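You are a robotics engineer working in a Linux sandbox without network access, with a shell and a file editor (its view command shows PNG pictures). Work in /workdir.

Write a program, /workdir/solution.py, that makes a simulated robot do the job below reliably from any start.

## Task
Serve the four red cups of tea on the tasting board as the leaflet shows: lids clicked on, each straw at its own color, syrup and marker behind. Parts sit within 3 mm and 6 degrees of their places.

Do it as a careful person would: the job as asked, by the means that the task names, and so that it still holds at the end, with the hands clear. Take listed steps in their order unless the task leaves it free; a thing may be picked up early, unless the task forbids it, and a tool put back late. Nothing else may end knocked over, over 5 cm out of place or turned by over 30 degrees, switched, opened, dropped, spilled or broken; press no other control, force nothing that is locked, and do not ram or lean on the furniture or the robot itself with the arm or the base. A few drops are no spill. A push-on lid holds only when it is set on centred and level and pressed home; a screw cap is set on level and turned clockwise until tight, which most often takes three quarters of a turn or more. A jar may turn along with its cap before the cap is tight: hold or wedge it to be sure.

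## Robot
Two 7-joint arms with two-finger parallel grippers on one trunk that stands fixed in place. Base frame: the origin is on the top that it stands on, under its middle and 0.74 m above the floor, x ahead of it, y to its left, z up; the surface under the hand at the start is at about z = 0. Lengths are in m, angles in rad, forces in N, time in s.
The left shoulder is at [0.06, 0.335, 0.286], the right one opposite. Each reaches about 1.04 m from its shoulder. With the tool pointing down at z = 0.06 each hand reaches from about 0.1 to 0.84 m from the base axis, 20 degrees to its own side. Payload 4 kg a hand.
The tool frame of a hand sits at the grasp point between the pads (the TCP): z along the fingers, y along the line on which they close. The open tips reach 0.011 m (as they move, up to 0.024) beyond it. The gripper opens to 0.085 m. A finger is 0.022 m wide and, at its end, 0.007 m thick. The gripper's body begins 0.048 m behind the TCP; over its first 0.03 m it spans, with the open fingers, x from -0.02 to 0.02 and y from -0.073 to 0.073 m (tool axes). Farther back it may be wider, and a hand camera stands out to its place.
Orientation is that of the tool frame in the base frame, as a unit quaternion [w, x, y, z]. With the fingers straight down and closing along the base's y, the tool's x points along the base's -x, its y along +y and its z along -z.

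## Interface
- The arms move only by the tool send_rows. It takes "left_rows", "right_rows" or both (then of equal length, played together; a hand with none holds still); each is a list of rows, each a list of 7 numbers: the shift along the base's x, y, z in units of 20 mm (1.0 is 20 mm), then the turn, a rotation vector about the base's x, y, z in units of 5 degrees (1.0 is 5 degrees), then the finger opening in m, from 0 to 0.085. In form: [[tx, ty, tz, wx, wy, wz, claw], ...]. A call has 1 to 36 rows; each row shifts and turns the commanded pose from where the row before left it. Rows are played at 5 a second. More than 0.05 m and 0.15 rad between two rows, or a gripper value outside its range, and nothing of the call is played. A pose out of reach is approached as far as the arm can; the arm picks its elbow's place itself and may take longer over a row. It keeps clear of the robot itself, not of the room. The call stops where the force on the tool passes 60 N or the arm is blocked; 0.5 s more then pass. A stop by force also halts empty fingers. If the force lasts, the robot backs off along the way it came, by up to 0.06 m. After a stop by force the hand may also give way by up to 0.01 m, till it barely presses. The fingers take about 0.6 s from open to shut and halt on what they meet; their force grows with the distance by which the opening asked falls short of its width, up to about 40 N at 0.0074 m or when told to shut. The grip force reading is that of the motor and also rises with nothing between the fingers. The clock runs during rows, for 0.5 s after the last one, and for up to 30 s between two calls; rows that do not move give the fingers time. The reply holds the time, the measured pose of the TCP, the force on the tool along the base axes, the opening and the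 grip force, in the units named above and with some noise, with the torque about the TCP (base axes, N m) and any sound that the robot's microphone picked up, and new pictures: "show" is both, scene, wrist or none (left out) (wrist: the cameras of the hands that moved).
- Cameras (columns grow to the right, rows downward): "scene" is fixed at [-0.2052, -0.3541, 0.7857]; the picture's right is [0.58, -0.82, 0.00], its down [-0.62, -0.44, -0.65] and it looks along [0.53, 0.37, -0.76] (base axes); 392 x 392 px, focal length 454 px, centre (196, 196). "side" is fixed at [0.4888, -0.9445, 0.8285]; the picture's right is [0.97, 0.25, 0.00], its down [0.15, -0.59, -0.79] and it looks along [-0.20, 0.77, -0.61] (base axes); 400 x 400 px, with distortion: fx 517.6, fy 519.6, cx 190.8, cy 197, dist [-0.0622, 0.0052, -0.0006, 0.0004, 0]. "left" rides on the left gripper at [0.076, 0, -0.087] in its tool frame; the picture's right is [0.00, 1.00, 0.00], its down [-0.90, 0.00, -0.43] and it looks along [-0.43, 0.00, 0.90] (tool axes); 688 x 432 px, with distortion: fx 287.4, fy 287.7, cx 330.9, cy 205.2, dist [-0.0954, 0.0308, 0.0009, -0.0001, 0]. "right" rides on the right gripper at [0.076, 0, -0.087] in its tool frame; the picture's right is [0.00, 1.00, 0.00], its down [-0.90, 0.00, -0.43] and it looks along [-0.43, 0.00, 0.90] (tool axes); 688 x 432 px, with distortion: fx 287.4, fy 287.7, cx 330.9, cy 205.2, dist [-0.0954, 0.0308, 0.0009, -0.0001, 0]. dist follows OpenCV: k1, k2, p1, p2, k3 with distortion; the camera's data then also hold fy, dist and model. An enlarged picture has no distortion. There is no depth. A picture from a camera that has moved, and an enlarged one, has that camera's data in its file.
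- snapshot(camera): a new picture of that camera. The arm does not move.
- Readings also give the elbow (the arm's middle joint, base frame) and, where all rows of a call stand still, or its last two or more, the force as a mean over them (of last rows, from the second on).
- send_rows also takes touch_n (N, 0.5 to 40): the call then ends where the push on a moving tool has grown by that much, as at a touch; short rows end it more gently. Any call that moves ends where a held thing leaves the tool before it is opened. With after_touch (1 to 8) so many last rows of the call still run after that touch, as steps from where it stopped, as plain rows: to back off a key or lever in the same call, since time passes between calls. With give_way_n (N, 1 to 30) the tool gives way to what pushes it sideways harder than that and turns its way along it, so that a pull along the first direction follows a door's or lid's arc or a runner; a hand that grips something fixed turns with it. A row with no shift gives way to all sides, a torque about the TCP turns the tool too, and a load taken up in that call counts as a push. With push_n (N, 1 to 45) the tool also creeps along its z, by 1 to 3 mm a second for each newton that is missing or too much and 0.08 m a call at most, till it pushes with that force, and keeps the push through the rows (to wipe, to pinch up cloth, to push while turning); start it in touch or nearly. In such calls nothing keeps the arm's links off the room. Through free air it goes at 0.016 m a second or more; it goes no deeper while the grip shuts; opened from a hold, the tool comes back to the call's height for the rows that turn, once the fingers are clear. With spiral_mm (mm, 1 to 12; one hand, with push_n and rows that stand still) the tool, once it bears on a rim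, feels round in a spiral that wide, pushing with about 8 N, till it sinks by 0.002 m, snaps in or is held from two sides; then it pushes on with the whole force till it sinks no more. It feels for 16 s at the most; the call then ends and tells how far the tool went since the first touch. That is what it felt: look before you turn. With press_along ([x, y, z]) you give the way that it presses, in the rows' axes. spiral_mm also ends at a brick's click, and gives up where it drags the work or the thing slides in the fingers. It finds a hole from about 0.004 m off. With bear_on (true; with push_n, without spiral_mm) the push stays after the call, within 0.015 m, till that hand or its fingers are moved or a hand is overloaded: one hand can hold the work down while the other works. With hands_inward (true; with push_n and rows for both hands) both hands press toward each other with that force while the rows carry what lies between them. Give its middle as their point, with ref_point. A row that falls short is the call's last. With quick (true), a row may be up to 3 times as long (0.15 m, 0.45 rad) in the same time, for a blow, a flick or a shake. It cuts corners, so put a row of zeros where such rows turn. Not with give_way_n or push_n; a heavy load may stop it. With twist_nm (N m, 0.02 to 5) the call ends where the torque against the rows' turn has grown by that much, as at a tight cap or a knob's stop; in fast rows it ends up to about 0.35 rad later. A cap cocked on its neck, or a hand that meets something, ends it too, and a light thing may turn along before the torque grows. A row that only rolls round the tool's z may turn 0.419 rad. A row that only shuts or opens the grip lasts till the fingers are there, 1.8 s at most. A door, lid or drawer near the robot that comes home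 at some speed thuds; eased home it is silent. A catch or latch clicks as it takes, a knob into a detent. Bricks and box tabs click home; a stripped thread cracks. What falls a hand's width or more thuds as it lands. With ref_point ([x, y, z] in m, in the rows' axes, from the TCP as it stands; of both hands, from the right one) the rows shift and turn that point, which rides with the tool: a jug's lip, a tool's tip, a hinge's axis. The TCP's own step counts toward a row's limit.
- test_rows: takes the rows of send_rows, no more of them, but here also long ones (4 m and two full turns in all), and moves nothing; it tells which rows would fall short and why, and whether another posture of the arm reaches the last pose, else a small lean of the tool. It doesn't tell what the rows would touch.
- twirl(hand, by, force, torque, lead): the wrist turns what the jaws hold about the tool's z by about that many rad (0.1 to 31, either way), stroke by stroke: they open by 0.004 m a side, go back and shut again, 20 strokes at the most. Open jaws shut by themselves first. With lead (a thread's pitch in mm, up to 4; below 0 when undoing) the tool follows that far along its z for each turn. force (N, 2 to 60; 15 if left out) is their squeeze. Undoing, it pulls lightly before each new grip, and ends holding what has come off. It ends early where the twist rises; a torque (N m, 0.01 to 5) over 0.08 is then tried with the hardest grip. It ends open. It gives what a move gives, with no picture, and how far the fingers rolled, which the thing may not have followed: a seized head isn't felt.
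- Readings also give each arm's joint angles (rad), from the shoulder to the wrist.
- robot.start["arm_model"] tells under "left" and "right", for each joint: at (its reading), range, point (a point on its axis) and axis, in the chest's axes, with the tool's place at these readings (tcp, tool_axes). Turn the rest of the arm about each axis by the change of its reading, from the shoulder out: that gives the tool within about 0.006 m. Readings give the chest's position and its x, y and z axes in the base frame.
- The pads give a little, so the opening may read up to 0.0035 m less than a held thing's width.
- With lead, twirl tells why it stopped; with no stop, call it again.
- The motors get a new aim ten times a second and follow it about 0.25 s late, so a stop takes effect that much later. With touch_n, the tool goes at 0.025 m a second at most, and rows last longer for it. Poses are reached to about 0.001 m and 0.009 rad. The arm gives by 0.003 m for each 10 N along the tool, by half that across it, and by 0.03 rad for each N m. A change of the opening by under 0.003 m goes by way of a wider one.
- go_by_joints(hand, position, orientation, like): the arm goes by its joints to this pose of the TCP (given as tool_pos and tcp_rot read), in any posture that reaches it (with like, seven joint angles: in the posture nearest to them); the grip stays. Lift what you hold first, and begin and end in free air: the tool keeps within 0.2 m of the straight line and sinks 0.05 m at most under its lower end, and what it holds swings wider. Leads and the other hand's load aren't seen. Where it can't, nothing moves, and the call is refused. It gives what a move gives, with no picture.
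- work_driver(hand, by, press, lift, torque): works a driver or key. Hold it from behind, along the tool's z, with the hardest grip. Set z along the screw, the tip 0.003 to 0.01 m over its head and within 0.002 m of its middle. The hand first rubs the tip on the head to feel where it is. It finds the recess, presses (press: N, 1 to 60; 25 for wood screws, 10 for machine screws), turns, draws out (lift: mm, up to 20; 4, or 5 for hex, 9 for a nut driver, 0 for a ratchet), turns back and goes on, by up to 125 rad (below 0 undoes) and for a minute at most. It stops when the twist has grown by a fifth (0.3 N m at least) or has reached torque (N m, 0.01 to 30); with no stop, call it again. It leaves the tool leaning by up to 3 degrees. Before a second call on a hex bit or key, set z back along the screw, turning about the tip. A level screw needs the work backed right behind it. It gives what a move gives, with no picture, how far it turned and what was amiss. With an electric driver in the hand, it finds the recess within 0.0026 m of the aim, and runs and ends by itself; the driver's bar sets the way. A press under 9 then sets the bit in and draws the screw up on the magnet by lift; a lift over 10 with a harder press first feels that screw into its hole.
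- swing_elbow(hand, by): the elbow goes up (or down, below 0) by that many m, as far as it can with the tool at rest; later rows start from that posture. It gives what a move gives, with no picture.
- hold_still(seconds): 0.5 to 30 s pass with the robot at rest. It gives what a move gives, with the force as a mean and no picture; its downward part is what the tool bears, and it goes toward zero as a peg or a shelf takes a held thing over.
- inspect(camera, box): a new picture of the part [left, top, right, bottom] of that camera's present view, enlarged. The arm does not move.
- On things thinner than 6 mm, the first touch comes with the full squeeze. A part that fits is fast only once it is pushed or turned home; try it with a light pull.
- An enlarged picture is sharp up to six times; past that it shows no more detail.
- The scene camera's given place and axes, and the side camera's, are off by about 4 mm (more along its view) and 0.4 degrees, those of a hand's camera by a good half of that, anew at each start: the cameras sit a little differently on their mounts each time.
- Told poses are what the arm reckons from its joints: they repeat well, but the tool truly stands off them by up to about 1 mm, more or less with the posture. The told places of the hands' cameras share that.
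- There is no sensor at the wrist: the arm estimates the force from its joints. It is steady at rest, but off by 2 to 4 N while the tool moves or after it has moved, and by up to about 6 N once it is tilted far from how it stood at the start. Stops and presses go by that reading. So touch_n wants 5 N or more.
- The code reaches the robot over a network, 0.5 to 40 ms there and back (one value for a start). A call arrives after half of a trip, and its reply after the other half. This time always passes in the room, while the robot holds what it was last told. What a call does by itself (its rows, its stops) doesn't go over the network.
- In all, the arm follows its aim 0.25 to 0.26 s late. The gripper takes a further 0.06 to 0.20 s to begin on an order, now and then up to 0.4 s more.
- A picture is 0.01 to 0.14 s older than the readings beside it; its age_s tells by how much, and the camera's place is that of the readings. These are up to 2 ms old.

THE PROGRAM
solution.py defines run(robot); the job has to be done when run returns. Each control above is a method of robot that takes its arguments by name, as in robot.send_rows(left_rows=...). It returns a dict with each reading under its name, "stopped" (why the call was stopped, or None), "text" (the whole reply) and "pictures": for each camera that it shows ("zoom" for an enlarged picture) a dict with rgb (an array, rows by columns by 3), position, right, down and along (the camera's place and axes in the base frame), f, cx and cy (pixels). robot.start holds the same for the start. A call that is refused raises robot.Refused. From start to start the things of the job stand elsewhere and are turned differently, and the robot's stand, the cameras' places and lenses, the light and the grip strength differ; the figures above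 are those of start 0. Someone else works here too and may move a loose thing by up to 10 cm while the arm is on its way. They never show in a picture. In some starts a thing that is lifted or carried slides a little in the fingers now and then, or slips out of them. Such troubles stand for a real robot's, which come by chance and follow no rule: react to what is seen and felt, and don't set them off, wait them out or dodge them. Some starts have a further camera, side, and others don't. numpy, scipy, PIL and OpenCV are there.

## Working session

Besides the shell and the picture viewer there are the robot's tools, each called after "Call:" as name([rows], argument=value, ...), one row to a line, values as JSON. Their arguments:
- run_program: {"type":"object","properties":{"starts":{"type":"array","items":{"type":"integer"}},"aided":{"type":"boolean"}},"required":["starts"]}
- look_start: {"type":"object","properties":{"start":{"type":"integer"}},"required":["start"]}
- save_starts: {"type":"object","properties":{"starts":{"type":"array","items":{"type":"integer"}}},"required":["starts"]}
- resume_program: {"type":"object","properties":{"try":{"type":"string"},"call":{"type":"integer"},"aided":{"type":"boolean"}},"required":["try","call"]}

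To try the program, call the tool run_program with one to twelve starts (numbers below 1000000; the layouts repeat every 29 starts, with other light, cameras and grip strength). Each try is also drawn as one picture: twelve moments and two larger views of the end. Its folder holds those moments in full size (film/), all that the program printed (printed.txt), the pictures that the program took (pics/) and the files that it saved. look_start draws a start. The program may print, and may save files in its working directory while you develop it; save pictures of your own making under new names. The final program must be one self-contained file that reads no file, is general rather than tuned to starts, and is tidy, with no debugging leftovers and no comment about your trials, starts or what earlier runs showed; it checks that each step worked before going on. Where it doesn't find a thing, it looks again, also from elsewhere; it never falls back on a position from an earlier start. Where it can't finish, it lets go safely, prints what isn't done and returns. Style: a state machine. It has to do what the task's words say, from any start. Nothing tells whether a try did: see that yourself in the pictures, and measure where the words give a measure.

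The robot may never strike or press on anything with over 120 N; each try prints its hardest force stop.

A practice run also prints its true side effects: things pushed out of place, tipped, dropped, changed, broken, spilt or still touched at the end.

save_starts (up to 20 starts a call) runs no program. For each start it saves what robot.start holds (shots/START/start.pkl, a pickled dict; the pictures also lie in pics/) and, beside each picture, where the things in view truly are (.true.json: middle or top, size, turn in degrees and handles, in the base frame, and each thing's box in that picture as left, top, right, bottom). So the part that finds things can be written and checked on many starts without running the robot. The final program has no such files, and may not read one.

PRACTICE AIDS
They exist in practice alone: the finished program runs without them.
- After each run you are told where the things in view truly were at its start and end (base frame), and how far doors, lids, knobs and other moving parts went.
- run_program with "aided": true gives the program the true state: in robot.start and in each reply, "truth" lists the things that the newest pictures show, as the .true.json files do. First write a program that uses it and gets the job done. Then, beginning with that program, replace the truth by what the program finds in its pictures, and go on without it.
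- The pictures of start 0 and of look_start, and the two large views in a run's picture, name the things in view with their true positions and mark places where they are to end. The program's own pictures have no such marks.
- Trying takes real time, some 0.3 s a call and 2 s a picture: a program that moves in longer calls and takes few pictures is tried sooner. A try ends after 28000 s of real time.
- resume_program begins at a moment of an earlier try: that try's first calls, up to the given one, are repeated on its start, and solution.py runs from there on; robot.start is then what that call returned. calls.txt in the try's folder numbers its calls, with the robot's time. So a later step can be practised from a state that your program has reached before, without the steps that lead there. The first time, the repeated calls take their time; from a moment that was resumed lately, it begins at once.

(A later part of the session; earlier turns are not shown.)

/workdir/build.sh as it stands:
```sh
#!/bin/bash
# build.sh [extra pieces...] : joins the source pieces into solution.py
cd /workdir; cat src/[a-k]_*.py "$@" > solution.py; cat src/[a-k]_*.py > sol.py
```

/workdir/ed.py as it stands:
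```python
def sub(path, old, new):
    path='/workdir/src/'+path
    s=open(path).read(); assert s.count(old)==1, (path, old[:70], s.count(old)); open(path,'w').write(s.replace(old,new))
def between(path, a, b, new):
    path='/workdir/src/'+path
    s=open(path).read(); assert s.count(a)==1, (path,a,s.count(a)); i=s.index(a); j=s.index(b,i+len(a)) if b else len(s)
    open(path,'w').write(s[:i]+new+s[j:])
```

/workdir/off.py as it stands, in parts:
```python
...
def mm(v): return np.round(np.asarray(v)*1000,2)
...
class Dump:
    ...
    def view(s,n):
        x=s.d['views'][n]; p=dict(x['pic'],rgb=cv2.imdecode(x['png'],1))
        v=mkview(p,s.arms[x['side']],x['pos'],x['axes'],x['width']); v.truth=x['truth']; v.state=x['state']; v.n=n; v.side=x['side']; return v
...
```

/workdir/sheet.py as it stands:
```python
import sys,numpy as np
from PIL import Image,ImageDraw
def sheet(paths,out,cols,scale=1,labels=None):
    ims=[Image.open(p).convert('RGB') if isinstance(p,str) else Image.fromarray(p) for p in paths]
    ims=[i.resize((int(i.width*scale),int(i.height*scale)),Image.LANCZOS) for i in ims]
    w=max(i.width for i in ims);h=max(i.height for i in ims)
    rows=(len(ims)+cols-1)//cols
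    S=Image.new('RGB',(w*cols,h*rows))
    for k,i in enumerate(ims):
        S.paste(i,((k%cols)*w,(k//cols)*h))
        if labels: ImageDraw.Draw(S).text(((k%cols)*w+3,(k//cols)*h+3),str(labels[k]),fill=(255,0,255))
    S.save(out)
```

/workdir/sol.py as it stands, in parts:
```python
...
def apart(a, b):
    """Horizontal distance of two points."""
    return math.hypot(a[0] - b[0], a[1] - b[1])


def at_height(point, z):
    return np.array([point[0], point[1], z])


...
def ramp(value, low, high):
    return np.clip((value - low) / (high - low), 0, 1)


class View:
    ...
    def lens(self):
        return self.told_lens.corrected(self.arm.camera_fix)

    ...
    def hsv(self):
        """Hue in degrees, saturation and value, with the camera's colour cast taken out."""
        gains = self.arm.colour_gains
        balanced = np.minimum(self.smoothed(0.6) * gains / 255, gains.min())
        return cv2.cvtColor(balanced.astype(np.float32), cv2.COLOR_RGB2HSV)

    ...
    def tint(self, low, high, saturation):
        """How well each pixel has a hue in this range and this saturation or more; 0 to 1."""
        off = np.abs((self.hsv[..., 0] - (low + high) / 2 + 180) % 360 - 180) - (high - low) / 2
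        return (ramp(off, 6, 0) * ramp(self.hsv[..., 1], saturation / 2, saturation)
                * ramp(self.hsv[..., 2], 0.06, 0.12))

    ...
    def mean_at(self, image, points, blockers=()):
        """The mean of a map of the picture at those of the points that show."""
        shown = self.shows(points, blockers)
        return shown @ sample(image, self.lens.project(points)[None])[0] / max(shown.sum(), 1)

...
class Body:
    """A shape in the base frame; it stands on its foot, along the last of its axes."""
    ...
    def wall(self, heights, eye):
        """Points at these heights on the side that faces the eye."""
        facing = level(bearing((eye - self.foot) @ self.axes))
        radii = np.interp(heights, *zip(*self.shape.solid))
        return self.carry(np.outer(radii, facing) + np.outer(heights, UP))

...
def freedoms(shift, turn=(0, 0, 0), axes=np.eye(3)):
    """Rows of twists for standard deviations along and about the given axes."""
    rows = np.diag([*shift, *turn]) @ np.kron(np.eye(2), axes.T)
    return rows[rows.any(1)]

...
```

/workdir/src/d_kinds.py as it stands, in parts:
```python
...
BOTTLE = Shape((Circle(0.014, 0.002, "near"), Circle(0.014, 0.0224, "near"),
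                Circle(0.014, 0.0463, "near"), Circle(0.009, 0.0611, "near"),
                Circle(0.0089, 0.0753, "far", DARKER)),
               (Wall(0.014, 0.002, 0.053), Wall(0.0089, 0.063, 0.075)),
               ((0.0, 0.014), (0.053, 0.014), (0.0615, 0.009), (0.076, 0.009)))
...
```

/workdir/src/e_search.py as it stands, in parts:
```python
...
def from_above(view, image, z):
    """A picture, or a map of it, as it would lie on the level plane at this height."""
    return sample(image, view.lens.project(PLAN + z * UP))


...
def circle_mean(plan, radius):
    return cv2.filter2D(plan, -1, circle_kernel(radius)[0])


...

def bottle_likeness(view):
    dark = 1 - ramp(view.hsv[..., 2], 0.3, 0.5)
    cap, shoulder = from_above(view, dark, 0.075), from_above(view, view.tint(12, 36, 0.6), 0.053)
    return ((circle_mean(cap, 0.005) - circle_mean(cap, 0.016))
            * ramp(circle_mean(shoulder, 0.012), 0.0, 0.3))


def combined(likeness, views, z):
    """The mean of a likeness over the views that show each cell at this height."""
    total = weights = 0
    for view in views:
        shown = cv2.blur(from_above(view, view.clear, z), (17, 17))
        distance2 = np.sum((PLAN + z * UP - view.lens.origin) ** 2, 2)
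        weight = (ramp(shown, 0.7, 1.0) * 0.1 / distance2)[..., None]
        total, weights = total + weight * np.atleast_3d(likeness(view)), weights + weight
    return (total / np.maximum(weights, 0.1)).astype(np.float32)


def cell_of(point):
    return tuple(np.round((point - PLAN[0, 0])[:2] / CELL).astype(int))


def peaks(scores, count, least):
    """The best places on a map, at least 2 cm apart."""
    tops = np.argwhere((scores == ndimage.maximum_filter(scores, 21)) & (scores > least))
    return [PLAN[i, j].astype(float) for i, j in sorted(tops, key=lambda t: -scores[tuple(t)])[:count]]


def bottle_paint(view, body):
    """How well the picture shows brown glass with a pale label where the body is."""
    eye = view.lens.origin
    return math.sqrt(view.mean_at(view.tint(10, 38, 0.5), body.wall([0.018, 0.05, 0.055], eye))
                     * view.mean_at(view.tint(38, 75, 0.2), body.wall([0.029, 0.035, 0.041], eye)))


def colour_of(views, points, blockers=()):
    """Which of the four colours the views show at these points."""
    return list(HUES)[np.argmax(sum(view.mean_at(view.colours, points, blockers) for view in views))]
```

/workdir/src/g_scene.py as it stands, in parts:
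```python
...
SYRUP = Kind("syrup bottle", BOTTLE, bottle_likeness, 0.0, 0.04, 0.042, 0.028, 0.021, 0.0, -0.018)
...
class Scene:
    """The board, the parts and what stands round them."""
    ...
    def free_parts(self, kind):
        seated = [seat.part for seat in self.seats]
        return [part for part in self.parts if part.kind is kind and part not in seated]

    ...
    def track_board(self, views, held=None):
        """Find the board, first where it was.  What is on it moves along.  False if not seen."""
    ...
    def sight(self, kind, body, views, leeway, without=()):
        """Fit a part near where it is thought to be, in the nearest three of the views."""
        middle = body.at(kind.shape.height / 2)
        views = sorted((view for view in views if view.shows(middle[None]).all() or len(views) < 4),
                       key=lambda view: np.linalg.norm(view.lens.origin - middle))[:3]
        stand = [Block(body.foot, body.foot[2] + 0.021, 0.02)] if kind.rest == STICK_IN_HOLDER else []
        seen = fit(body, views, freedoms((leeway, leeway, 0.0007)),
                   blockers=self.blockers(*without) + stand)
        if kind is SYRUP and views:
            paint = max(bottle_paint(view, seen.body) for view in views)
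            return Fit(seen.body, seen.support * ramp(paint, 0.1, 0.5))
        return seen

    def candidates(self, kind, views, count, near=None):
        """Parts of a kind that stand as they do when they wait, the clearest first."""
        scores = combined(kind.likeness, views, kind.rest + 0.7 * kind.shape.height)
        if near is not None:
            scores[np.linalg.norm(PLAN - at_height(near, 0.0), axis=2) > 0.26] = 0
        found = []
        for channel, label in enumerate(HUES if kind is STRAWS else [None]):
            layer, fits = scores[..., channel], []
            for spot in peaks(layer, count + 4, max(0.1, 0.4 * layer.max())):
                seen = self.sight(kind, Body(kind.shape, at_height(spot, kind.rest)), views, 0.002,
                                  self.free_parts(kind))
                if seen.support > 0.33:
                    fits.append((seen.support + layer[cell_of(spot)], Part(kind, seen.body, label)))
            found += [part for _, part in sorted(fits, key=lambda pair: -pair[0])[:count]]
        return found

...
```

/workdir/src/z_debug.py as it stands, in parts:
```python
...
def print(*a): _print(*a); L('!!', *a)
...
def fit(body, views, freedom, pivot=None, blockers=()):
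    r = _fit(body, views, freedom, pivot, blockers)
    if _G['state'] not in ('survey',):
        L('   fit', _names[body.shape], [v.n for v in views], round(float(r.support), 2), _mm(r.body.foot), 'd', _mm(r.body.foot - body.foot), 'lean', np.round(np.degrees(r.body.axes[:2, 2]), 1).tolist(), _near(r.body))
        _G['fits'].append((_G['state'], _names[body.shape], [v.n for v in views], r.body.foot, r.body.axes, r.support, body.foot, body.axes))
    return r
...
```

View /workdir/a.png

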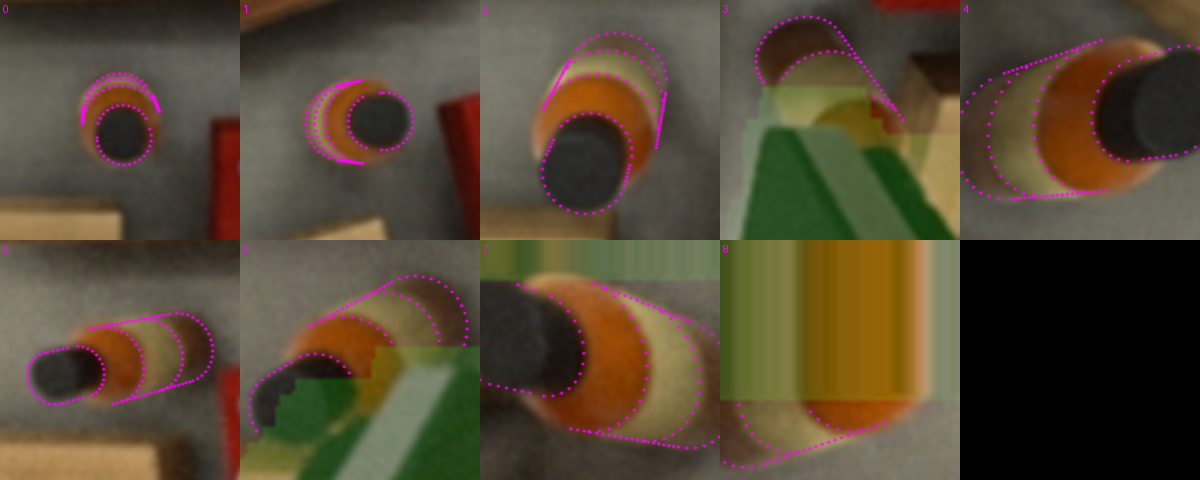

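```bash
cd /workdir && cat > e1.py <<'EOF'
from ed import *
between('e_search.py','def bottle_likeness(view):','def combined(','''def bottle_likeness(view):
    cap = from_above(view, 1 - ramp(view.hsv[..., 2], 0.3, 0.5), 0.075)
    brown = view.tint(12, 36, 0.6)
    shoulder = from_above(view, brown, 0.053)
    plain_cap = circle_mean(cap * (1 - from_above(view, brown, 0.075)), 0.005)
    return plain_cap * ramp(circle_mean(shoulder, 0.012) - circle_mean(shoulder, 0.026), 0.0, 0.5)


''')
between('g_scene.py','''        seen = fit(body, views, freedoms((leeway, leeway, 0.0007)),
                   blockers=self.blockers(*without) + stand)''','    def candidates(','''        return fit(body, views, freedoms((leeway, leeway, 0.0007)),
                   blockers=self.blockers(*without) + stand)

''')
sub('g_scene.py','''                if seen.support > 0.33:
''','''                if seen.support > 0.33 and (kind is not SYRUP or bottle_paint(views, seen.body) > 0.3):
''')
between('e_search.py','def bottle_paint(view, body):','def colour_of(','''def bottle_paint(views, body):
    """How well one of the views shows brown glass with a pale label where the body is."""
    def shown(view, tint, heights):
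        return view.mean_at(view.tint(*tint), body.wall(heights, view.lens.origin))

    return max(math.sqrt(shown(view, (10, 38, 0.5), [0.018, 0.05, 0.055])
                         * shown(view, (38, 75, 0.2), [0.029, 0.035, 0.041])) for view in views)


''')
EOF
python3 e1.py; ./build.sh src/z_debug.py; cat > t6.py <<'EOF'
from off import *
import sys
for run in sys.argv[1:]:
    D=Dump(run)
    vs=[D.view(i) for i in range(len(D.d['views'])) if D.d['views'][i]['state']=='survey'][:9]
    tb=[t for v in vs for t in v.truth if t['name']=='syrup bottle'][0]['centre']
    sc=combined(bottle_likeness,vs,0.053)[...,0]
    S=Scene(); S.track_board(vs[2:5]); out=[]
    for p in peaks(sc,4,0.05):
        f=S.sight(SYRUP,Body(BOTTLE,at_height(p,0)),vs,0.002)
        out.append(('*' if apart(p,tb)<0.01 else '')+'%.2f/%.2f/%.2f'%(sc[cell_of(p)],f.support,bottle_paint(vs,f.body)))
    print(run,out)
EOF
python3 t6.py $(cd runs; ls -d 020_* 016_*)
```

```text
016_start0 ['*0.97/0.78/1.00', '0.50/0.15/0.00', '0.32/0.06/0.90', '0.24/-0.02/0.31']
016_start1 ['*0.98/0.79/1.00', '0.61/0.05/0.37', '0.43/0.08/0.00', '0.42/0.11/0.90']
016_start2 ['*0.96/0.79/1.00', '0.49/0.12/0.70', '0.37/0.17/0.00', '0.32/0.02/0.45']
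016_start3 ['*0.97/0.72/1.00', '0.47/0.15/0.65', '0.46/0.26/0.00', '0.32/0.08/0.00']
020_start1 ['*1.00/0.77/1.00', '0.75/0.20/0.00', '0.74/0.03/0.19', '0.51/0.16/0.00']
020_start10 ['*0.99/0.64/1.00', '0.43/0.21/0.69', '0.38/0.15/0.00', '0.37/0.14/0.51']
020_start2 ['*0.95/0.77/1.00', '0.63/0.24/0.00', '0.48/0.12/0.71', '0.40/0.12/0.45']
020_start4 ['*0.92/0.78/1.00', '0.78/0.17/0.02', '0.53/0.05/0.40', '0.52/-0.09/0.53']
020_start6 ['*0.98/0.80/1.00', '0.36/0.14/0.04', '0.34/0.19/0.00', '0.27/0.13/0.00']
020_start7 ['*0.94/0.74/1.00', '0.47/-0.06/0.48', '0.35/0.10/0.67', '0.33/0.09/0.29']
020_start8 ['*1.00/0.56/1.00', '0.67/0.17/0.00', '0.54/-0.08/0.48', '0.43/0.25/0.00']
020_start9 ['0.74/0.25/0.00', '0.71/0.51/0.95', '0.43/0.08/0.63', '0.31/0.10/0.30']
```

```bash
cd /workdir && cat > t7.py <<'EOF'
from off import *
import sys
D=Dump(sys.argv[1])
vs=[D.view(i) for i in range(len(D.d['views'])) if D.d['views'][i]['state']=='survey']
print(len(vs), {tuple(mm(t['centre'])) for v in vs for t in v.truth if t['name']=='syrup bottle'})
sc=combined(bottle_likeness,vs[:9],0.053)[...,0]
print([mm(p) for p in peaks(sc,4,0.05)])
sheet([v.rgb.astype(np.uint8) for v in vs[:9]],'a.png',3,0.6,[str(i) for i in range(9)])
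EOF
python3 t7.py 020_start9; grep -E "part syrup|bottle" runs/020_start9/log.txt | cut -c1-200 | head
```

```text
9 {(np.float64(73.0), np.float64(-139.0), np.float64(38.0))}
[array([ 310., -572.,    0.]), array([  86., -136.,    0.]), array([ 402., -608.,    0.]), array([362., 478.,   0.])]
  40.6    part syrup bottle None [74.6, -138.6, -0.3]
 526.3 APPROACH the syrup bottle left cost 0.7 yaw 0.0 pitch 0.0 [74.6, -138.6, -0.3]
 536.0    fit bottle [69] 0.85 [72.3, -138.2, -0.8] d [-2.3, 0.4, -0.4] lean [0.0, 0.0] true [73.0, -139.0, 38.0] tilt 0 err [-0.7, 0.8, -0.8]
 541.5    fit bottle [70] 0.81 [72.3, -138.3, -0.7] d [-0.0, -0.1, 0.1] lean [0.0, 0.0] true [73.0, -139.0, 38.0] tilt 0 err [-0.7, 0.7, -0.7]
 541.5    fit bottle [70, 69] 0.83 [72.3, -138.2, -0.7] d [-0.0, 0.1, -0.0] lean [0.0, 0.0] true [73.0, -139.0, 38.0] tilt 0 err [-0.7, 0.8, -0.7]
 552.0    fit bottle [71] 0.8 [390.4, 80.1, 61.4] d [-0.1, 0.5, -0.2] lean [-0.0, 0.5] true [391.0, 80.0, 100.0] tilt 0 err [-0.6, 0.5, -0.6]
 552.0    fit bottle [71] 0.88 [391.1, 80.1, 61.5] d [0.5, 0.5, -0.1] lean [-0.7, 0.6] true [391.0, 80.0, 100.0] tilt 0 err [-0.4, 0.5, -0.5]
 561.5    fit bottle [73] 0.8 [334.2, 80.4, 12.9] d [-1.2, -0.2, -1.8] lean [0.3, 0.1] true [335.0, 80.0, 52.0] tilt 0 err [-0.6, 0.5, -1.1]
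```

View /workdir/a.png

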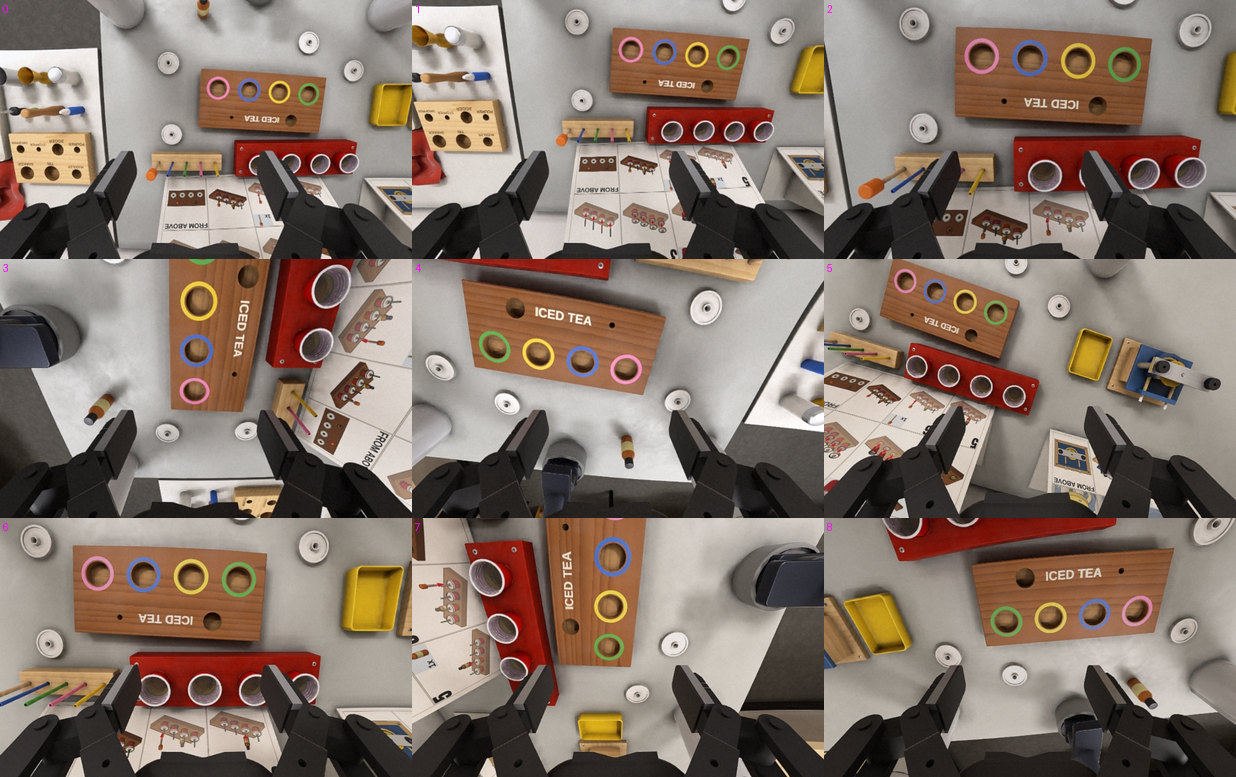

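```bash
cd /workdir && cat > e1.py <<'EOF'
from ed import *
sub('g_scene.py','''views, 0.002,
                                  self.free_parts(kind))''','''views, 0.004,
                                  self.free_parts(kind))''')
sub('e_search.py','''    plain_cap = circle_mean(cap * (1 - from_above(view, brown, 0.075)), 0.005)
    return plain_cap * ramp(''','''    plain_cap = circle_mean(cap * (1 - from_above(view, brown, 0.075)), 0.005)
    return plain_cap * ramp(''')
EOF
python3 e1.py; ./build.sh src/z_debug.py; sed -i 's/vs,0.002)/vs,0.004)/' t6.py; python3 t6.py 020_start9 020_start8 020_start10
```

```text
020_start9 ['0.74/0.26/0.00', '0.71/0.85/1.00', '0.43/0.14/0.82', '0.31/0.23/0.00']
020_start8 ['*1.00/0.56/1.00', '0.67/0.18/0.00', '0.54/-0.02/0.50', '0.43/0.30/0.20']
020_start10 ['*0.99/0.64/1.00', '0.43/0.21/0.69', '0.38/0.25/0.00', '0.37/0.17/0.51']
```

Call:
run_program(starts=[10,11,12,13,14,15,16,17,18,19], aided=true)

```text
start 10: the program ran to its end; ended at 585 s after 406 calls; force stops 0; side effects: none; picture: runs/021_start10/film.png
truly, at the start (base frame, m): tasting board middle [0.22, -0.058, 0.016], turned -88.0 degrees; sample cup middle [0.385, 0.167, 0.049], turned -96.0 degrees; reusable straw middle [0.395, -0.23, 0.055], turned -90.0 degrees; sample cup middle [0.385, 0.093, 0.049], turned -90.0 degrees; reusable straw middle [0.395, -0.158, 0.055], turned -90.0 degrees; sample cup middle [0.385, 0.018, 0.049], turned -90.0 degrees; reusable straw middle [0.395, -0.266, 0.055], turned -90.0 degrees; sample cup middle [0.385, -0.057, 0.049], turned -90.0 degrees; reusable straw middle [0.395, -0.194, 0.055], turned -90.0 degrees; syrup bottle middle [0.337, -0.141, 0.038], turned -101.0 degrees; order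 marker middle [0.395, -0.302, 0.057], turned -90.0 degrees; cup lid middle [0.188, -0.266, 0.007], turned -70.0 degrees; cup lid middle [0.183, 0.191, 0.007], turned -57.0 degrees; cup lid middle [0.277, -0.299, 0.007], turned -120.0 degrees; cup lid middle [0.268, 0.166, 0.007], turned 6.0 degrees; leaflet middle [0.558, -0.057, 0.133], turned -92.0 degrees
truly, at the end (base frame, m): tasting board middle [0.22, -0.058, 0.016], turned -88.0 degrees; sample cup middle [0.191, 0.055, 0.043], turned -36.0 degrees; reusable straw middle [0.19, 0.056, 0.071], turned 0.0 degrees; sample cup middle [0.193, -0.02, 0.043], turned -91.0 degrees; reusable straw middle [0.194, -0.02, 0.071], turned 0.0 degrees; sample cup middle [0.195, -0.095, 0.043], turned -91.0 degrees; reusable straw middle [0.194, -0.094, 0.071], turned 15.0 degrees; sample cup middle [0.199, -0.17, 0.043], turned -150.0 degrees; reusable straw middle [0.199, -0.17, 0.071], turned -90.0 degrees; syrup bottle middle [0.26, 0.019, 0.052], turned 34.0 degrees; order marker middle [0.265, -0.132, 0.06], turned 105.0 degrees; cup lid middle [0.199, -0.17, 0.068], turned -115.0 degrees; cup lid middle [0.193, -0.02, 0.068], turned -145.0 degrees; cup lid middle [0.195, -0.095, 0.068], turned -121.0 degrees; cup lid middle [0.191, 0.055, 0.068], turned -85.0 degrees; thumb knob middle [0.235, 0.531, 0.123], turned -90.0 degrees
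searches 0
calls 406 views 79 clock 584.9 cpu 41 setbacks 0

start 11: the program ran to its end; ended at 564 s after 395 calls; force stops 0; side effects: none; picture: runs/021_start11/film.png
truly, at the start (base frame, m): tasting board middle [0.241, -0.082, 0.016], turned -93.0 degrees; sample cup middle [0.434, 0.119, 0.049], turned -88.0 degrees; reusable straw middle [0.445, -0.28, 0.055], turned -90.0 degrees; sample cup middle [0.435, 0.043, 0.049], turned -90.0 degrees; reusable straw middle [0.445, -0.208, 0.055], turned -90.0 degrees; sample cup middle [0.435, -0.032, 0.049], turned -90.0 degrees; reusable straw middle [0.445, -0.316, 0.055], turned -90.0 degrees; sample cup middle [0.435, -0.107, 0.049], turned -90.0 degrees; reusable straw middle [0.445, -0.244, 0.055], turned -90.0 degrees; syrup bottle middle [0.378, -0.385, 0.038], turned -128.0 degrees; order marker middle [0.445, -0.352, 0.057], turned -90.0 degrees; cup lid middle [0.186, -0.329, 0.007], turned -91.0 degrees; cup lid middle [0.096, 0.11, 0.007], turned -7.0 degrees; cup lid middle [0.271, -0.33, 0.007], turned -75.0 degrees; cup lid middle [0.246, 0.163, 0.007], turned -54.0 degrees; leaflet middle [0.593, -0.134, 0.133], turned -90.0 degrees
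truly, at the end (base frame, m): tasting board middle [0.241, -0.082, 0.016], turned -93.0 degrees; sample cup middle [0.22, 0.034, 0.043], turned -12.0 degrees; reusable straw middle [0.22, 0.033, 0.071], turned 31.0 degrees; sample cup middle [0.219, -0.043, 0.043], turned -154.0 degrees; reusable straw middle [0.218, -0.043, 0.071], turned 180.0 degrees; sample cup middle [0.215, -0.119, 0.043], turned -108.0 degrees; reusable straw middle [0.214, -0.119, 0.071], turned 15.0 degrees; sample cup middle [0.211, -0.193, 0.043], turned -45.0 degrees; reusable straw middle [0.211, -0.193, 0.071], turned 30.0 degrees; syrup bottle middle [0.287, -0.009, 0.052], turned 67.0 degrees; order marker middle [0.28, -0.159, 0.06], turned 105.0 degrees; cup lid middle [0.211, -0.193, 0.068], turned -76.0 degrees; cup lid middle [0.219, -0.043, 0.068], turned 52.0 degrees; cup lid middle [0.215, -0.119, 0.068], turned -149.0 degrees; cup lid middle [0.22, 0.034, 0.068], turned -84.0 degrees; mixing tin middle [0.225, -0.72, 0.033], turned -90.0 degrees
searches 0
calls 395 views 79 clock 564.3 cpu 35 setbacks 0

start 12: the program ran to its end; ended at 642 s after 451 calls; force stops 0; side effects: none; picture: runs/021_start12/film.png
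truly, at the start (base frame, m): tasting board middle [0.15, 0.016, 0.016], turned -91.0 degrees; sample cup middle [0.335, 0.218, 0.049], turned -90.0 degrees; reusable straw middle [0.345, -0.18, 0.055], turned -90.0 degrees; sample cup middle [0.335, 0.142, 0.049], turned -92.0 degrees; reusable straw middle [0.345, -0.108, 0.055], turned -90.0 degrees; sample cup middle [0.335, 0.068, 0.049], turned -90.0 degrees; reusable straw middle [0.345, -0.216, 0.055], turned -90.0 degrees; sample cup middle [0.335, -0.007, 0.049], turned -90.0 degrees; reusable straw middle [0.345, -0.144, 0.055], turned -90.0 degrees; syrup bottle middle [0.386, -0.072, 0.038], turned -170.0 degrees; order marker middle [0.345, -0.252, 0.057], turned -90.0 degrees; cup lid middle [0.073, -0.235, 0.007], turned -111.0 degrees; cup lid middle [0.013, 0.124, 0.007], turned -119.0 degrees; cup lid middle [0.271, -0.209, 0.007], turned 160.0 degrees; cup lid middle [0.231, 0.227, 0.007], turned -87.0 degrees; leaflet middle [0.529, 0.005, 0.133], turned -90.0 degrees
truly, at the end (base frame, m): tasting board middle [0.15, 0.016, 0.016], turned -91.0 degrees; sample cup middle [0.127, 0.13, 0.043], turned 26.0 degrees; reusable straw middle [0.272, 0.065, 0.003], turned 19.0 degrees; sample cup middle [0.125, 0.055, 0.043], turned 70.0 degrees; reusable straw middle [0.125, 0.055, 0.071], turned -75.0 degrees; sample cup middle [0.124, -0.022, 0.043], turned -131.0 degrees; reusable straw middle [0.124, -0.022, 0.071], turned -15.0 degrees; sample cup middle [0.122, -0.096, 0.043], turned -75.0 degrees; reusable straw middle [0.122, -0.095, 0.071], turned 180.0 degrees; syrup bottle middle [0.193, 0.09, 0.052], turned -125.0 degrees; order marker middle [0.19, -0.061, 0.06], turned 105.0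 degrees; cup lid middle [0.124, -0.022, 0.068], turned 159.0 degrees; cup lid middle [0.127, 0.13, 0.068], turned -89.0 degrees; cup lid middle [0.122, -0.096, 0.068], turned -125.0 degrees; cup lid middle [0.125, 0.055, 0.068], turned 106.0 degrees; bearing bridge middle [0.185, 0.525, 0.112], turned -90.0 degrees
carry: the right arm stopped: stopped in row 25 (right hand): the held thing left the tool; the commanded pose is now the measured one
not done: the green straw
searches 8
calls 451 views 91 clock 642.2 cpu 49 setbacks 1

start 13: the program ran to its end; ended at 560 s after 410 calls; force stops 0; side effects: none; picture: runs/021_start13/film.png
truly, at the start (base frame, m): tasting board middle [0.298, -0.006, 0.016], turned -85.0 degrees; sample cup middle [0.435, 0.218, 0.049], turned -90.0 degrees; reusable straw middle [0.445, -0.18, 0.055], turned -90.0 degrees; sample cup middle [0.435, 0.143, 0.049], turned -90.0 degrees; reusable straw middle [0.445, -0.108, 0.055], turned -90.0 degrees; sample cup middle [0.435, 0.068, 0.049], turned -90.0 degrees; reusable straw middle [0.445, -0.216, 0.055], turned -90.0 degrees; sample cup middle [0.435, -0.007, 0.049], turned -90.0 degrees; reusable straw middle [0.445, -0.144, 0.055], turned -90.0 degrees; syrup bottle middle [0.119, -0.112, 0.038], turned 86.0 degrees; order marker middle [0.445, -0.252, 0.057], turned -90.0 degrees; cup lid middle [0.168, -0.186, 0.007], turned -98.0 degrees; cup lid middle [0.129, 0.223, 0.007], turned -125.0 degrees; cup lid middle [0.342, -0.235, 0.007], turned -97.0 degrees; cup lid middle [0.28, 0.256, 0.007], turned -42.0 degrees; leaflet middle [0.61, 0.036, 0.133], turned -90.0 degrees
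truly, at the end (base frame, m): tasting board middle [0.298, -0.006, 0.016], turned -85.0 degrees; sample cup middle [0.262, 0.105, 0.043], turned -42.0 degrees; reusable straw middle [0.262, 0.105, 0.071], turned 0.0 degrees; sample cup middle [0.27, 0.03, 0.043], turned -94.0 degrees; reusable straw middle [0.269, 0.03, 0.071], turned -88.0 degrees; sample cup middle [0.276, -0.044, 0.043], turned -94.0 degrees; reusable straw middle [0.276, -0.044, 0.071], turned 0.0 degrees; sample cup middle [0.283, -0.12, 0.043], turned -152.0 degrees; reusable straw middle [0.283, -0.12, 0.071], turned 0.0 degrees; syrup bottle middle [0.333, 0.073, 0.052], turned 81.0 degrees; order marker middle [0.346, -0.076, 0.06], turned 90.0 degrees; cup lid middle [0.276, -0.044, 0.068], turned -113.0 degrees; cup lid middle [0.27, 0.03, 0.068], turned -170.0 degrees; cup lid middle [0.283, -0.12, 0.068], turned -97.0 degrees; cup lid middle [0.262, 0.105, 0.068], turned -42.0 degrees; thumb knob middle [0.285, 0.581, 0.123], turned -90.0 degrees
grasp: the left arm stopped: stopped in row 6 (left hand): the held thing left the tool; the commanded pose is now the measured one
searches 1
calls 410 views 84 clock 560.4 cpu 42 setbacks 1

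start 14: the program ran to its end; ended at 626 s after 420 calls; force stops 0; side effects: none; picture: runs/021_start14/film.png
truly, at the start (base frame, m): tasting board middle [0.178, 0.012, 0.016], turned -86.0 degrees; sample cup middle [0.335, 0.217, 0.049], turned -90.0 degrees; reusable straw middle [0.345, -0.18, 0.055], turned -90.0 degrees; sample cup middle [0.335, 0.142, 0.049], turned -90.0 degrees; reusable straw middle [0.345, -0.108, 0.055], turned -90.0 degrees; sample cup middle [0.335, 0.067, 0.049], turned -90.0 degrees; reusable straw middle [0.345, -0.216, 0.055], turned -90.0 degrees; sample cup middle [0.336, -0.008, 0.049], turned -90.0 degrees; reusable straw middle [0.345, -0.144, 0.055], turned -90.0 degrees; syrup bottle middle [0.401, -0.243, 0.038], turned 14.0 degrees; order marker middle [0.345, -0.252, 0.057], turned -90.0 degrees; cup lid middle [0.159, -0.263, 0.007], turned -96.0 degrees; cup lid middle [0.154, 0.241, 0.007], turned 15.0 degrees; cup lid middle [0.249, -0.221, 0.007], turned -107.0 degrees; cup lid middle [0.251, 0.266, 0.007], turned -115.0 degrees; leaflet middle [0.485, 0.046, 0.133], turned -88.0 degrees
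truly, at the end (base frame, m): tasting board middle [0.178, 0.012, 0.016], turned -86.0 degrees; sample cup middle [0.146, 0.124, 0.043], turned 27.0 degrees; reusable straw middle [0.146, 0.124, 0.071], turned 0.0 degrees; sample cup middle [0.15, 0.049, 0.043], turned 164.0 degrees; reusable straw middle [0.15, 0.048, 0.071], turned 165.0 degrees; sample cup middle [0.155, -0.028, 0.043], turned 162.0 degrees; reusable straw middle [0.155, -0.028, 0.071], turned 0.0 degrees; sample cup middle [0.16, -0.102, 0.043], turned -153.0 degrees; reusable straw middle [0.16, -0.102, 0.071], turned -165.0 degrees; syrup bottle middle [0.215, 0.09, 0.052], turned 29.0 degrees; order marker middle [0.224, -0.06, 0.06], turned 90.0 degrees; cup lid middle [0.16, -0.102, 0.068], turned -36.0 degrees; cup lid middle [0.15, 0.049, 0.068], turned 135.0 degrees; cup lid middle [0.155, -0.028, 0.068], turned 161.0 degrees; cup lid middle [0.146, 0.124, 0.068], turned 170.0 degrees; pourer middle [0.21, -0.631, 0.029], turned -90.0 degrees
searches 0
calls 420 views 79 clock 626.3 cpu 43 setbacks 0

start 15: the program ran to its end; ended at 561 s after 385 calls; force stops 0; side effects: none; picture: runs/021_start15/film.png
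truly, at the start (base frame, m): tasting board middle [0.3, -0.05, 0.016], turned -97.0 degrees; sample cup middle [0.435, 0.168, 0.049], turned -90.0 degrees; reusable straw middle [0.445, -0.23, 0.055], turned -90.0 degrees; sample cup middle [0.435, 0.093, 0.049], turned -90.0 degrees; reusable straw middle [0.445, -0.158, 0.055], turned -90.0 degrees; sample cup middle [0.435, 0.018, 0.049], turned -90.0 degrees; reusable straw middle [0.445, -0.266, 0.055], turned -90.0 degrees; sample cup middle [0.435, -0.057, 0.049], turned -90.0 degrees; reusable straw middle [0.445, -0.194, 0.055], turned -90.0 degrees; syrup bottle middle [0.121, -0.132, 0.038], turned -25.0 degrees; order marker middle [0.445, -0.302, 0.057], turned -90.0 degrees; cup lid middle [0.162, -0.244, 0.007], turned -98.0 degrees; cup lid middle [0.168, 0.202, 0.007], turned 42.0 degrees; cup lid middle [0.293, -0.287, 0.007], turned -93.0 degrees; cup lid middle [0.31, 0.206, 0.007], turned 1.0 degrees; leaflet middle [0.601, -0.098, 0.133], turned -88.0 degrees
truly, at the end (base frame, m): tasting board middle [0.3, -0.05, 0.016], turned -97.0 degrees; sample cup middle [0.288, 0.065, 0.043], turned -153.0 degrees; reusable straw middle [0.288, 0.066, 0.071], turned 0.0 degrees; sample cup middle [0.279, -0.008, 0.043], turned -108.0 degrees; reusable straw middle [0.279, -0.009, 0.071], turned 26.0 degrees; sample cup middle [0.272, -0.084, 0.043], turned -109.0 degrees; reusable straw middle [0.271, -0.084, 0.071], turned 0.0 degrees; sample cup middle [0.262, -0.158, 0.043], turned -45.0 degrees; reusable straw middle [0.262, -0.158, 0.071], turned 0.0 degrees; syrup bottle middle [0.35, 0.02, 0.052], turned -25.0 degrees; order marker middle [0.333, -0.13, 0.06], turned 105.0 degrees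; cup lid middle [0.272, -0.084, 0.068], turned 142.0 degrees; cup lid middle [0.279, -0.008, 0.068], turned -109.0 degrees; cup lid middle [0.262, -0.158, 0.068], turned -93.0 degrees; cup lid middle [0.288, 0.065, 0.068], turned -59.0 degrees; thumb knob middle [0.285, 0.531, 0.123], turned -90.0 degrees
searches 0
calls 385 views 79 clock 561.4 cpu 40 setbacks 0

start 16: the program ran to its end; ended at 581 s after 402 calls; force stops 0; side effects: none; picture: runs/021_start16/film.png
truly, at the start (base frame, m): tasting board middle [0.215, -0.011, 0.016], turned -90.0 degrees; sample cup middle [0.385, 0.218, 0.049], turned -90.0 degrees; reusable straw middle [0.395, -0.18, 0.055], turned -90.0 degrees; sample cup middle [0.385, 0.143, 0.049], turned -90.0 degrees; reusable straw middle [0.395, -0.108, 0.055], turned -90.0 degrees; sample cup middle [0.385, 0.068, 0.049], turned -90.0 degrees; reusable straw middle [0.395, -0.216, 0.055], turned -90.0 degrees; sample cup middle [0.386, -0.007, 0.049], turned -88.0 degrees; reusable straw middle [0.395, -0.144, 0.055], turned -90.0 degrees; syrup bottle middle [0.437, -0.319, 0.038], turned 33.0 degrees; order marker middle [0.395, -0.252, 0.057], turned -90.0 degrees; cup lid middle [0.088, -0.14, 0.007], turned -73.0 degrees; cup lid middle [0.095, 0.124, 0.007], turned 97.0 degrees; cup lid middle [0.26, -0.262, 0.007], turned -114.0 degrees; cup lid middle [0.288, 0.228, 0.007], turned -73.0 degrees; leaflet middle [0.547, -0.014, 0.133], turned -93.0 degrees
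truly, at the end (base frame, m): tasting board middle [0.215, -0.011, 0.016], turned -90.0 degrees; sample cup middle [0.189, 0.102, 0.043], turned 150.0 degrees; reusable straw middle [0.189, 0.102, 0.071], turned 0.0 degrees; sample cup middle [0.19, 0.028, 0.043], turned -94.0 degrees; reusable straw middle [0.19, 0.028, 0.071], turned 0.0 degrees; sample cup middle [0.191, -0.048, 0.043], turned -154.0 degrees; reusable straw middle [0.191, -0.048, 0.071], turned 0.0 degrees; sample cup middle [0.191, -0.123, 0.043], turned -28.0 degrees; reusable straw middle [0.191, -0.123, 0.071], turned -75.0 degrees; syrup bottle middle [0.257, 0.064, 0.052], turned 63.0 degrees; order marker middle [0.259, -0.086, 0.06], turned 90.0 degrees; cup lid middle [0.191, -0.048, 0.068], turned -14.0 degrees; cup lid middle [0.19, 0.028, 0.068], turned -9.0 degrees; cup lid middle [0.191, -0.123, 0.068], turned -53.0 degrees; cup lid middle [0.189, 0.102, 0.068], turned -177.0 degrees; thumb knob middle [0.235, 0.581, 0.123], turned -90.0 degrees
searches 0
calls 402 views 79 clock 581.3 cpu 38 setbacks 0

start 17: the program ran to its end; ended at 568 s after 408 calls; force stops 0; side effects: none; picture: runs/021_start17/film.png
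truly, at the start (base frame, m): tasting board middle [0.253, -0.039, 0.016], turned -95.0 degrees; sample cup middle [0.435, 0.168, 0.049], turned -90.0 degrees; reusable straw middle [0.445, -0.23, 0.055], turned -90.0 degrees; sample cup middle [0.435, 0.093, 0.049], turned -90.0 degrees; reusable straw middle [0.445, -0.158, 0.055], turned -90.0 degrees; sample cup middle [0.435, 0.018, 0.049], turned -90.0 degrees; reusable straw middle [0.445, -0.266, 0.055], turned -90.0 degrees; sample cup middle [0.435, -0.057, 0.049], turned -90.0 degrees; reusable straw middle [0.445, -0.194, 0.055], turned -90.0 degrees; syrup bottle middle [0.455, -0.12, 0.038], turned -160.0 degrees; order marker middle [0.445, -0.302, 0.057], turned -90.0 degrees; cup lid middle [0.224, -0.257, 0.007], turned -81.0 degrees; cup lid middle [0.251, 0.203, 0.007], turned -72.0 degrees; cup lid middle [0.333, -0.252, 0.007], turned -90.0 degrees; cup lid middle [0.348, 0.192, 0.007], turned -121.0 degrees; leaflet middle [0.62, -0.069, 0.133], turned -89.0 degrees
truly, at the end (base frame, m): tasting board middle [0.253, -0.039, 0.016], turned -95.0 degrees; sample cup middle [0.237, 0.075, 0.043], turned -58.0 degrees; reusable straw middle [0.237, 0.075, 0.071], turned 0.0 degrees; sample cup middle [0.231, 0.0, 0.043], turned -152.0 degrees; reusable straw middle [0.232, 0.0, 0.071], turned -165.0 degrees; sample cup middle [0.225, -0.075, 0.043], turned -109.0 degrees; reusable straw middle [0.225, -0.075, 0.071], turned 0.0 degrees; sample cup middle [0.219, -0.15, 0.043], turned -118.0 degrees; reusable straw middle [0.219, -0.15, 0.071], turned -180.0 degrees; syrup bottle middle [0.301, 0.032, 0.052], turned -70.0 degrees; order marker middle [0.288, -0.118, 0.06], turned 97.0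 degrees; cup lid middle [0.219, -0.15, 0.068], turned -108.0 degrees; cup lid middle [0.231, 0.0, 0.068], turned -132.0 degrees; cup lid middle [0.225, -0.075, 0.068], turned -118.0 degrees; cup lid middle [0.237, 0.075, 0.068], turned 165.0 degrees; thumb knob middle [0.285, 0.531, 0.123], turned -90.0 degrees
searches 1
calls 408 views 81 clock 568.2 cpu 40 setbacks 0

start 18: the program ran to its end; ended at 564 s after 393 calls; force stops 0; side effects: none; picture: runs/021_start18/film.png
truly, at the start (base frame, m): tasting board middle [0.264, -0.014, 0.016], turned -92.0 degrees; sample cup middle [0.385, 0.217, 0.049], turned -90.0 degrees; reusable straw middle [0.395, -0.18, 0.055], turned -90.0 degrees; sample cup middle [0.385, 0.142, 0.049], turned -90.0 degrees; reusable straw middle [0.395, -0.108, 0.055], turned -90.0 degrees; sample cup middle [0.385, 0.067, 0.049], turned -90.0 degrees; reusable straw middle [0.395, -0.216, 0.055], turned -90.0 degrees; sample cup middle [0.385, -0.008, 0.049], turned -90.0 degrees; reusable straw middle [0.395, -0.144, 0.055], turned -90.0 degrees; syrup bottle middle [0.163, -0.28, 0.038], turned -69.0 degrees; order marker middle [0.395, -0.252, 0.057], turned -90.0 degrees; cup lid middle [0.12, -0.166, 0.007], turned -119.0 degrees; cup lid middle [0.151, 0.194, 0.007], turned -88.0 degrees; cup lid middle [0.329, -0.233, 0.007], turned -81.0 degrees; cup lid middle [0.299, 0.236, 0.007], turned -71.0 degrees; leaflet middle [0.551, 0.037, 0.133], turned -94.0 degrees
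truly, at the end (base frame, m): tasting board middle [0.264, -0.014, 0.016], turned -92.0 degrees; sample cup middle [0.242, 0.101, 0.043], turned -58.0 degrees; reusable straw middle [0.243, 0.102, 0.071], turned 180.0 degrees; sample cup middle [0.24, 0.026, 0.043], turned -153.0 degrees; reusable straw middle [0.239, 0.027, 0.071], turned -90.0 degrees; sample cup middle [0.238, -0.05, 0.043], turned -93.0 degrees; reusable straw middle [0.239, -0.05, 0.071], turned 155.0 degrees; sample cup middle [0.235, -0.125, 0.043], turned -30.0 degrees; reusable straw middle [0.235, -0.125, 0.071], turned 180.0 degrees; syrup bottle middle [0.308, 0.06, 0.052], turned -118.0 degrees; order marker middle [0.303, -0.09, 0.06], turned 90.0 degrees; cup lid middle [0.238, -0.05, 0.068], turned -60.0 degrees; cup lid middle [0.24, 0.026, 0.068], turned 162.0 degrees; cup lid middle [0.235, -0.125, 0.068], turned 174.0 degrees; cup lid middle [0.242, 0.101, 0.068], turned -176.0 degrees; thumb knob middle [0.235, 0.581, 0.123], turned -90.0 degrees
searches 0
calls 393 views 79 clock 563.6 cpu 39 setbacks 0

start 19: the program ran to its end; ended at 600 s after 402 calls; force stops 0; side effects: none; picture: runs/021_start19/film.png
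truly, at the start (base frame, m): tasting board middle [0.218, -0.001, 0.016], turned -105.0 degrees; sample cup middle [0.385, 0.218, 0.049], turned -90.0 degrees; reusable straw middle [0.395, -0.18, 0.055], turned -90.0 degrees; sample cup middle [0.385, 0.143, 0.049], turned -90.0 degrees; reusable straw middle [0.395, -0.108, 0.055], turned -90.0 degrees; sample cup middle [0.385, 0.068, 0.049], turned -90.0 degrees; reusable straw middle [0.395, -0.216, 0.055], turned -90.0 degrees; sample cup middle [0.385, -0.007, 0.049], turned -90.0 degrees; reusable straw middle [0.395, -0.144, 0.055], turned -90.0 degrees; syrup bottle middle [0.448, -0.235, 0.038], turned 177.0 degrees; order marker middle [0.395, -0.252, 0.057], turned -90.0 degrees; cup lid middle [0.159, -0.219, 0.007], turned -111.0 degrees; cup lid middle [0.183, 0.226, 0.007], turned -75.0 degrees; cup lid middle [0.29, -0.235, 0.007], turned -102.0 degrees; cup lid middle [0.268, 0.21, 0.007], turned -91.0 degrees; leaflet middle [0.579, 0.005, 0.133], turned -90.0 degrees
truly, at the end (base frame, m): tasting board middle [0.218, -0.001, 0.016], turned -105.0 degrees; sample cup middle [0.221, 0.115, 0.043], turned 150.0 degrees; reusable straw middle [0.221, 0.114, 0.071], turned 0.0 degrees; sample cup middle [0.204, 0.044, 0.043], turned -93.0 degrees; reusable straw middle [0.204, 0.044, 0.071], turned 0.0 degrees; sample cup middle [0.183, -0.03, 0.043], turned -153.0 degrees; reusable straw middle [0.183, -0.03, 0.071], turned 0.0 degrees; sample cup middle [0.163, -0.102, 0.043], turned -42.0 degrees; reusable straw middle [0.163, -0.102, 0.071], turned 45.0 degrees; syrup bottle middle [0.279, 0.061, 0.052], turned -3.0 degrees; order marker middle [0.24, -0.084, 0.06], turned 90.0 degrees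; cup lid middle [0.163, -0.102, 0.068], turned 178.0 degrees; cup lid middle [0.204, 0.044, 0.068], turned -75.0 degrees; cup lid middle [0.183, -0.03, 0.068], turned -57.0 degrees; cup lid middle [0.221, 0.115, 0.068], turned 119.0 degrees; thumb knob middle [0.235, 0.581, 0.123], turned -90.0 degrees
searches 0
calls 402 views 79 clock 600.0 cpu 39 setbacks 0
```

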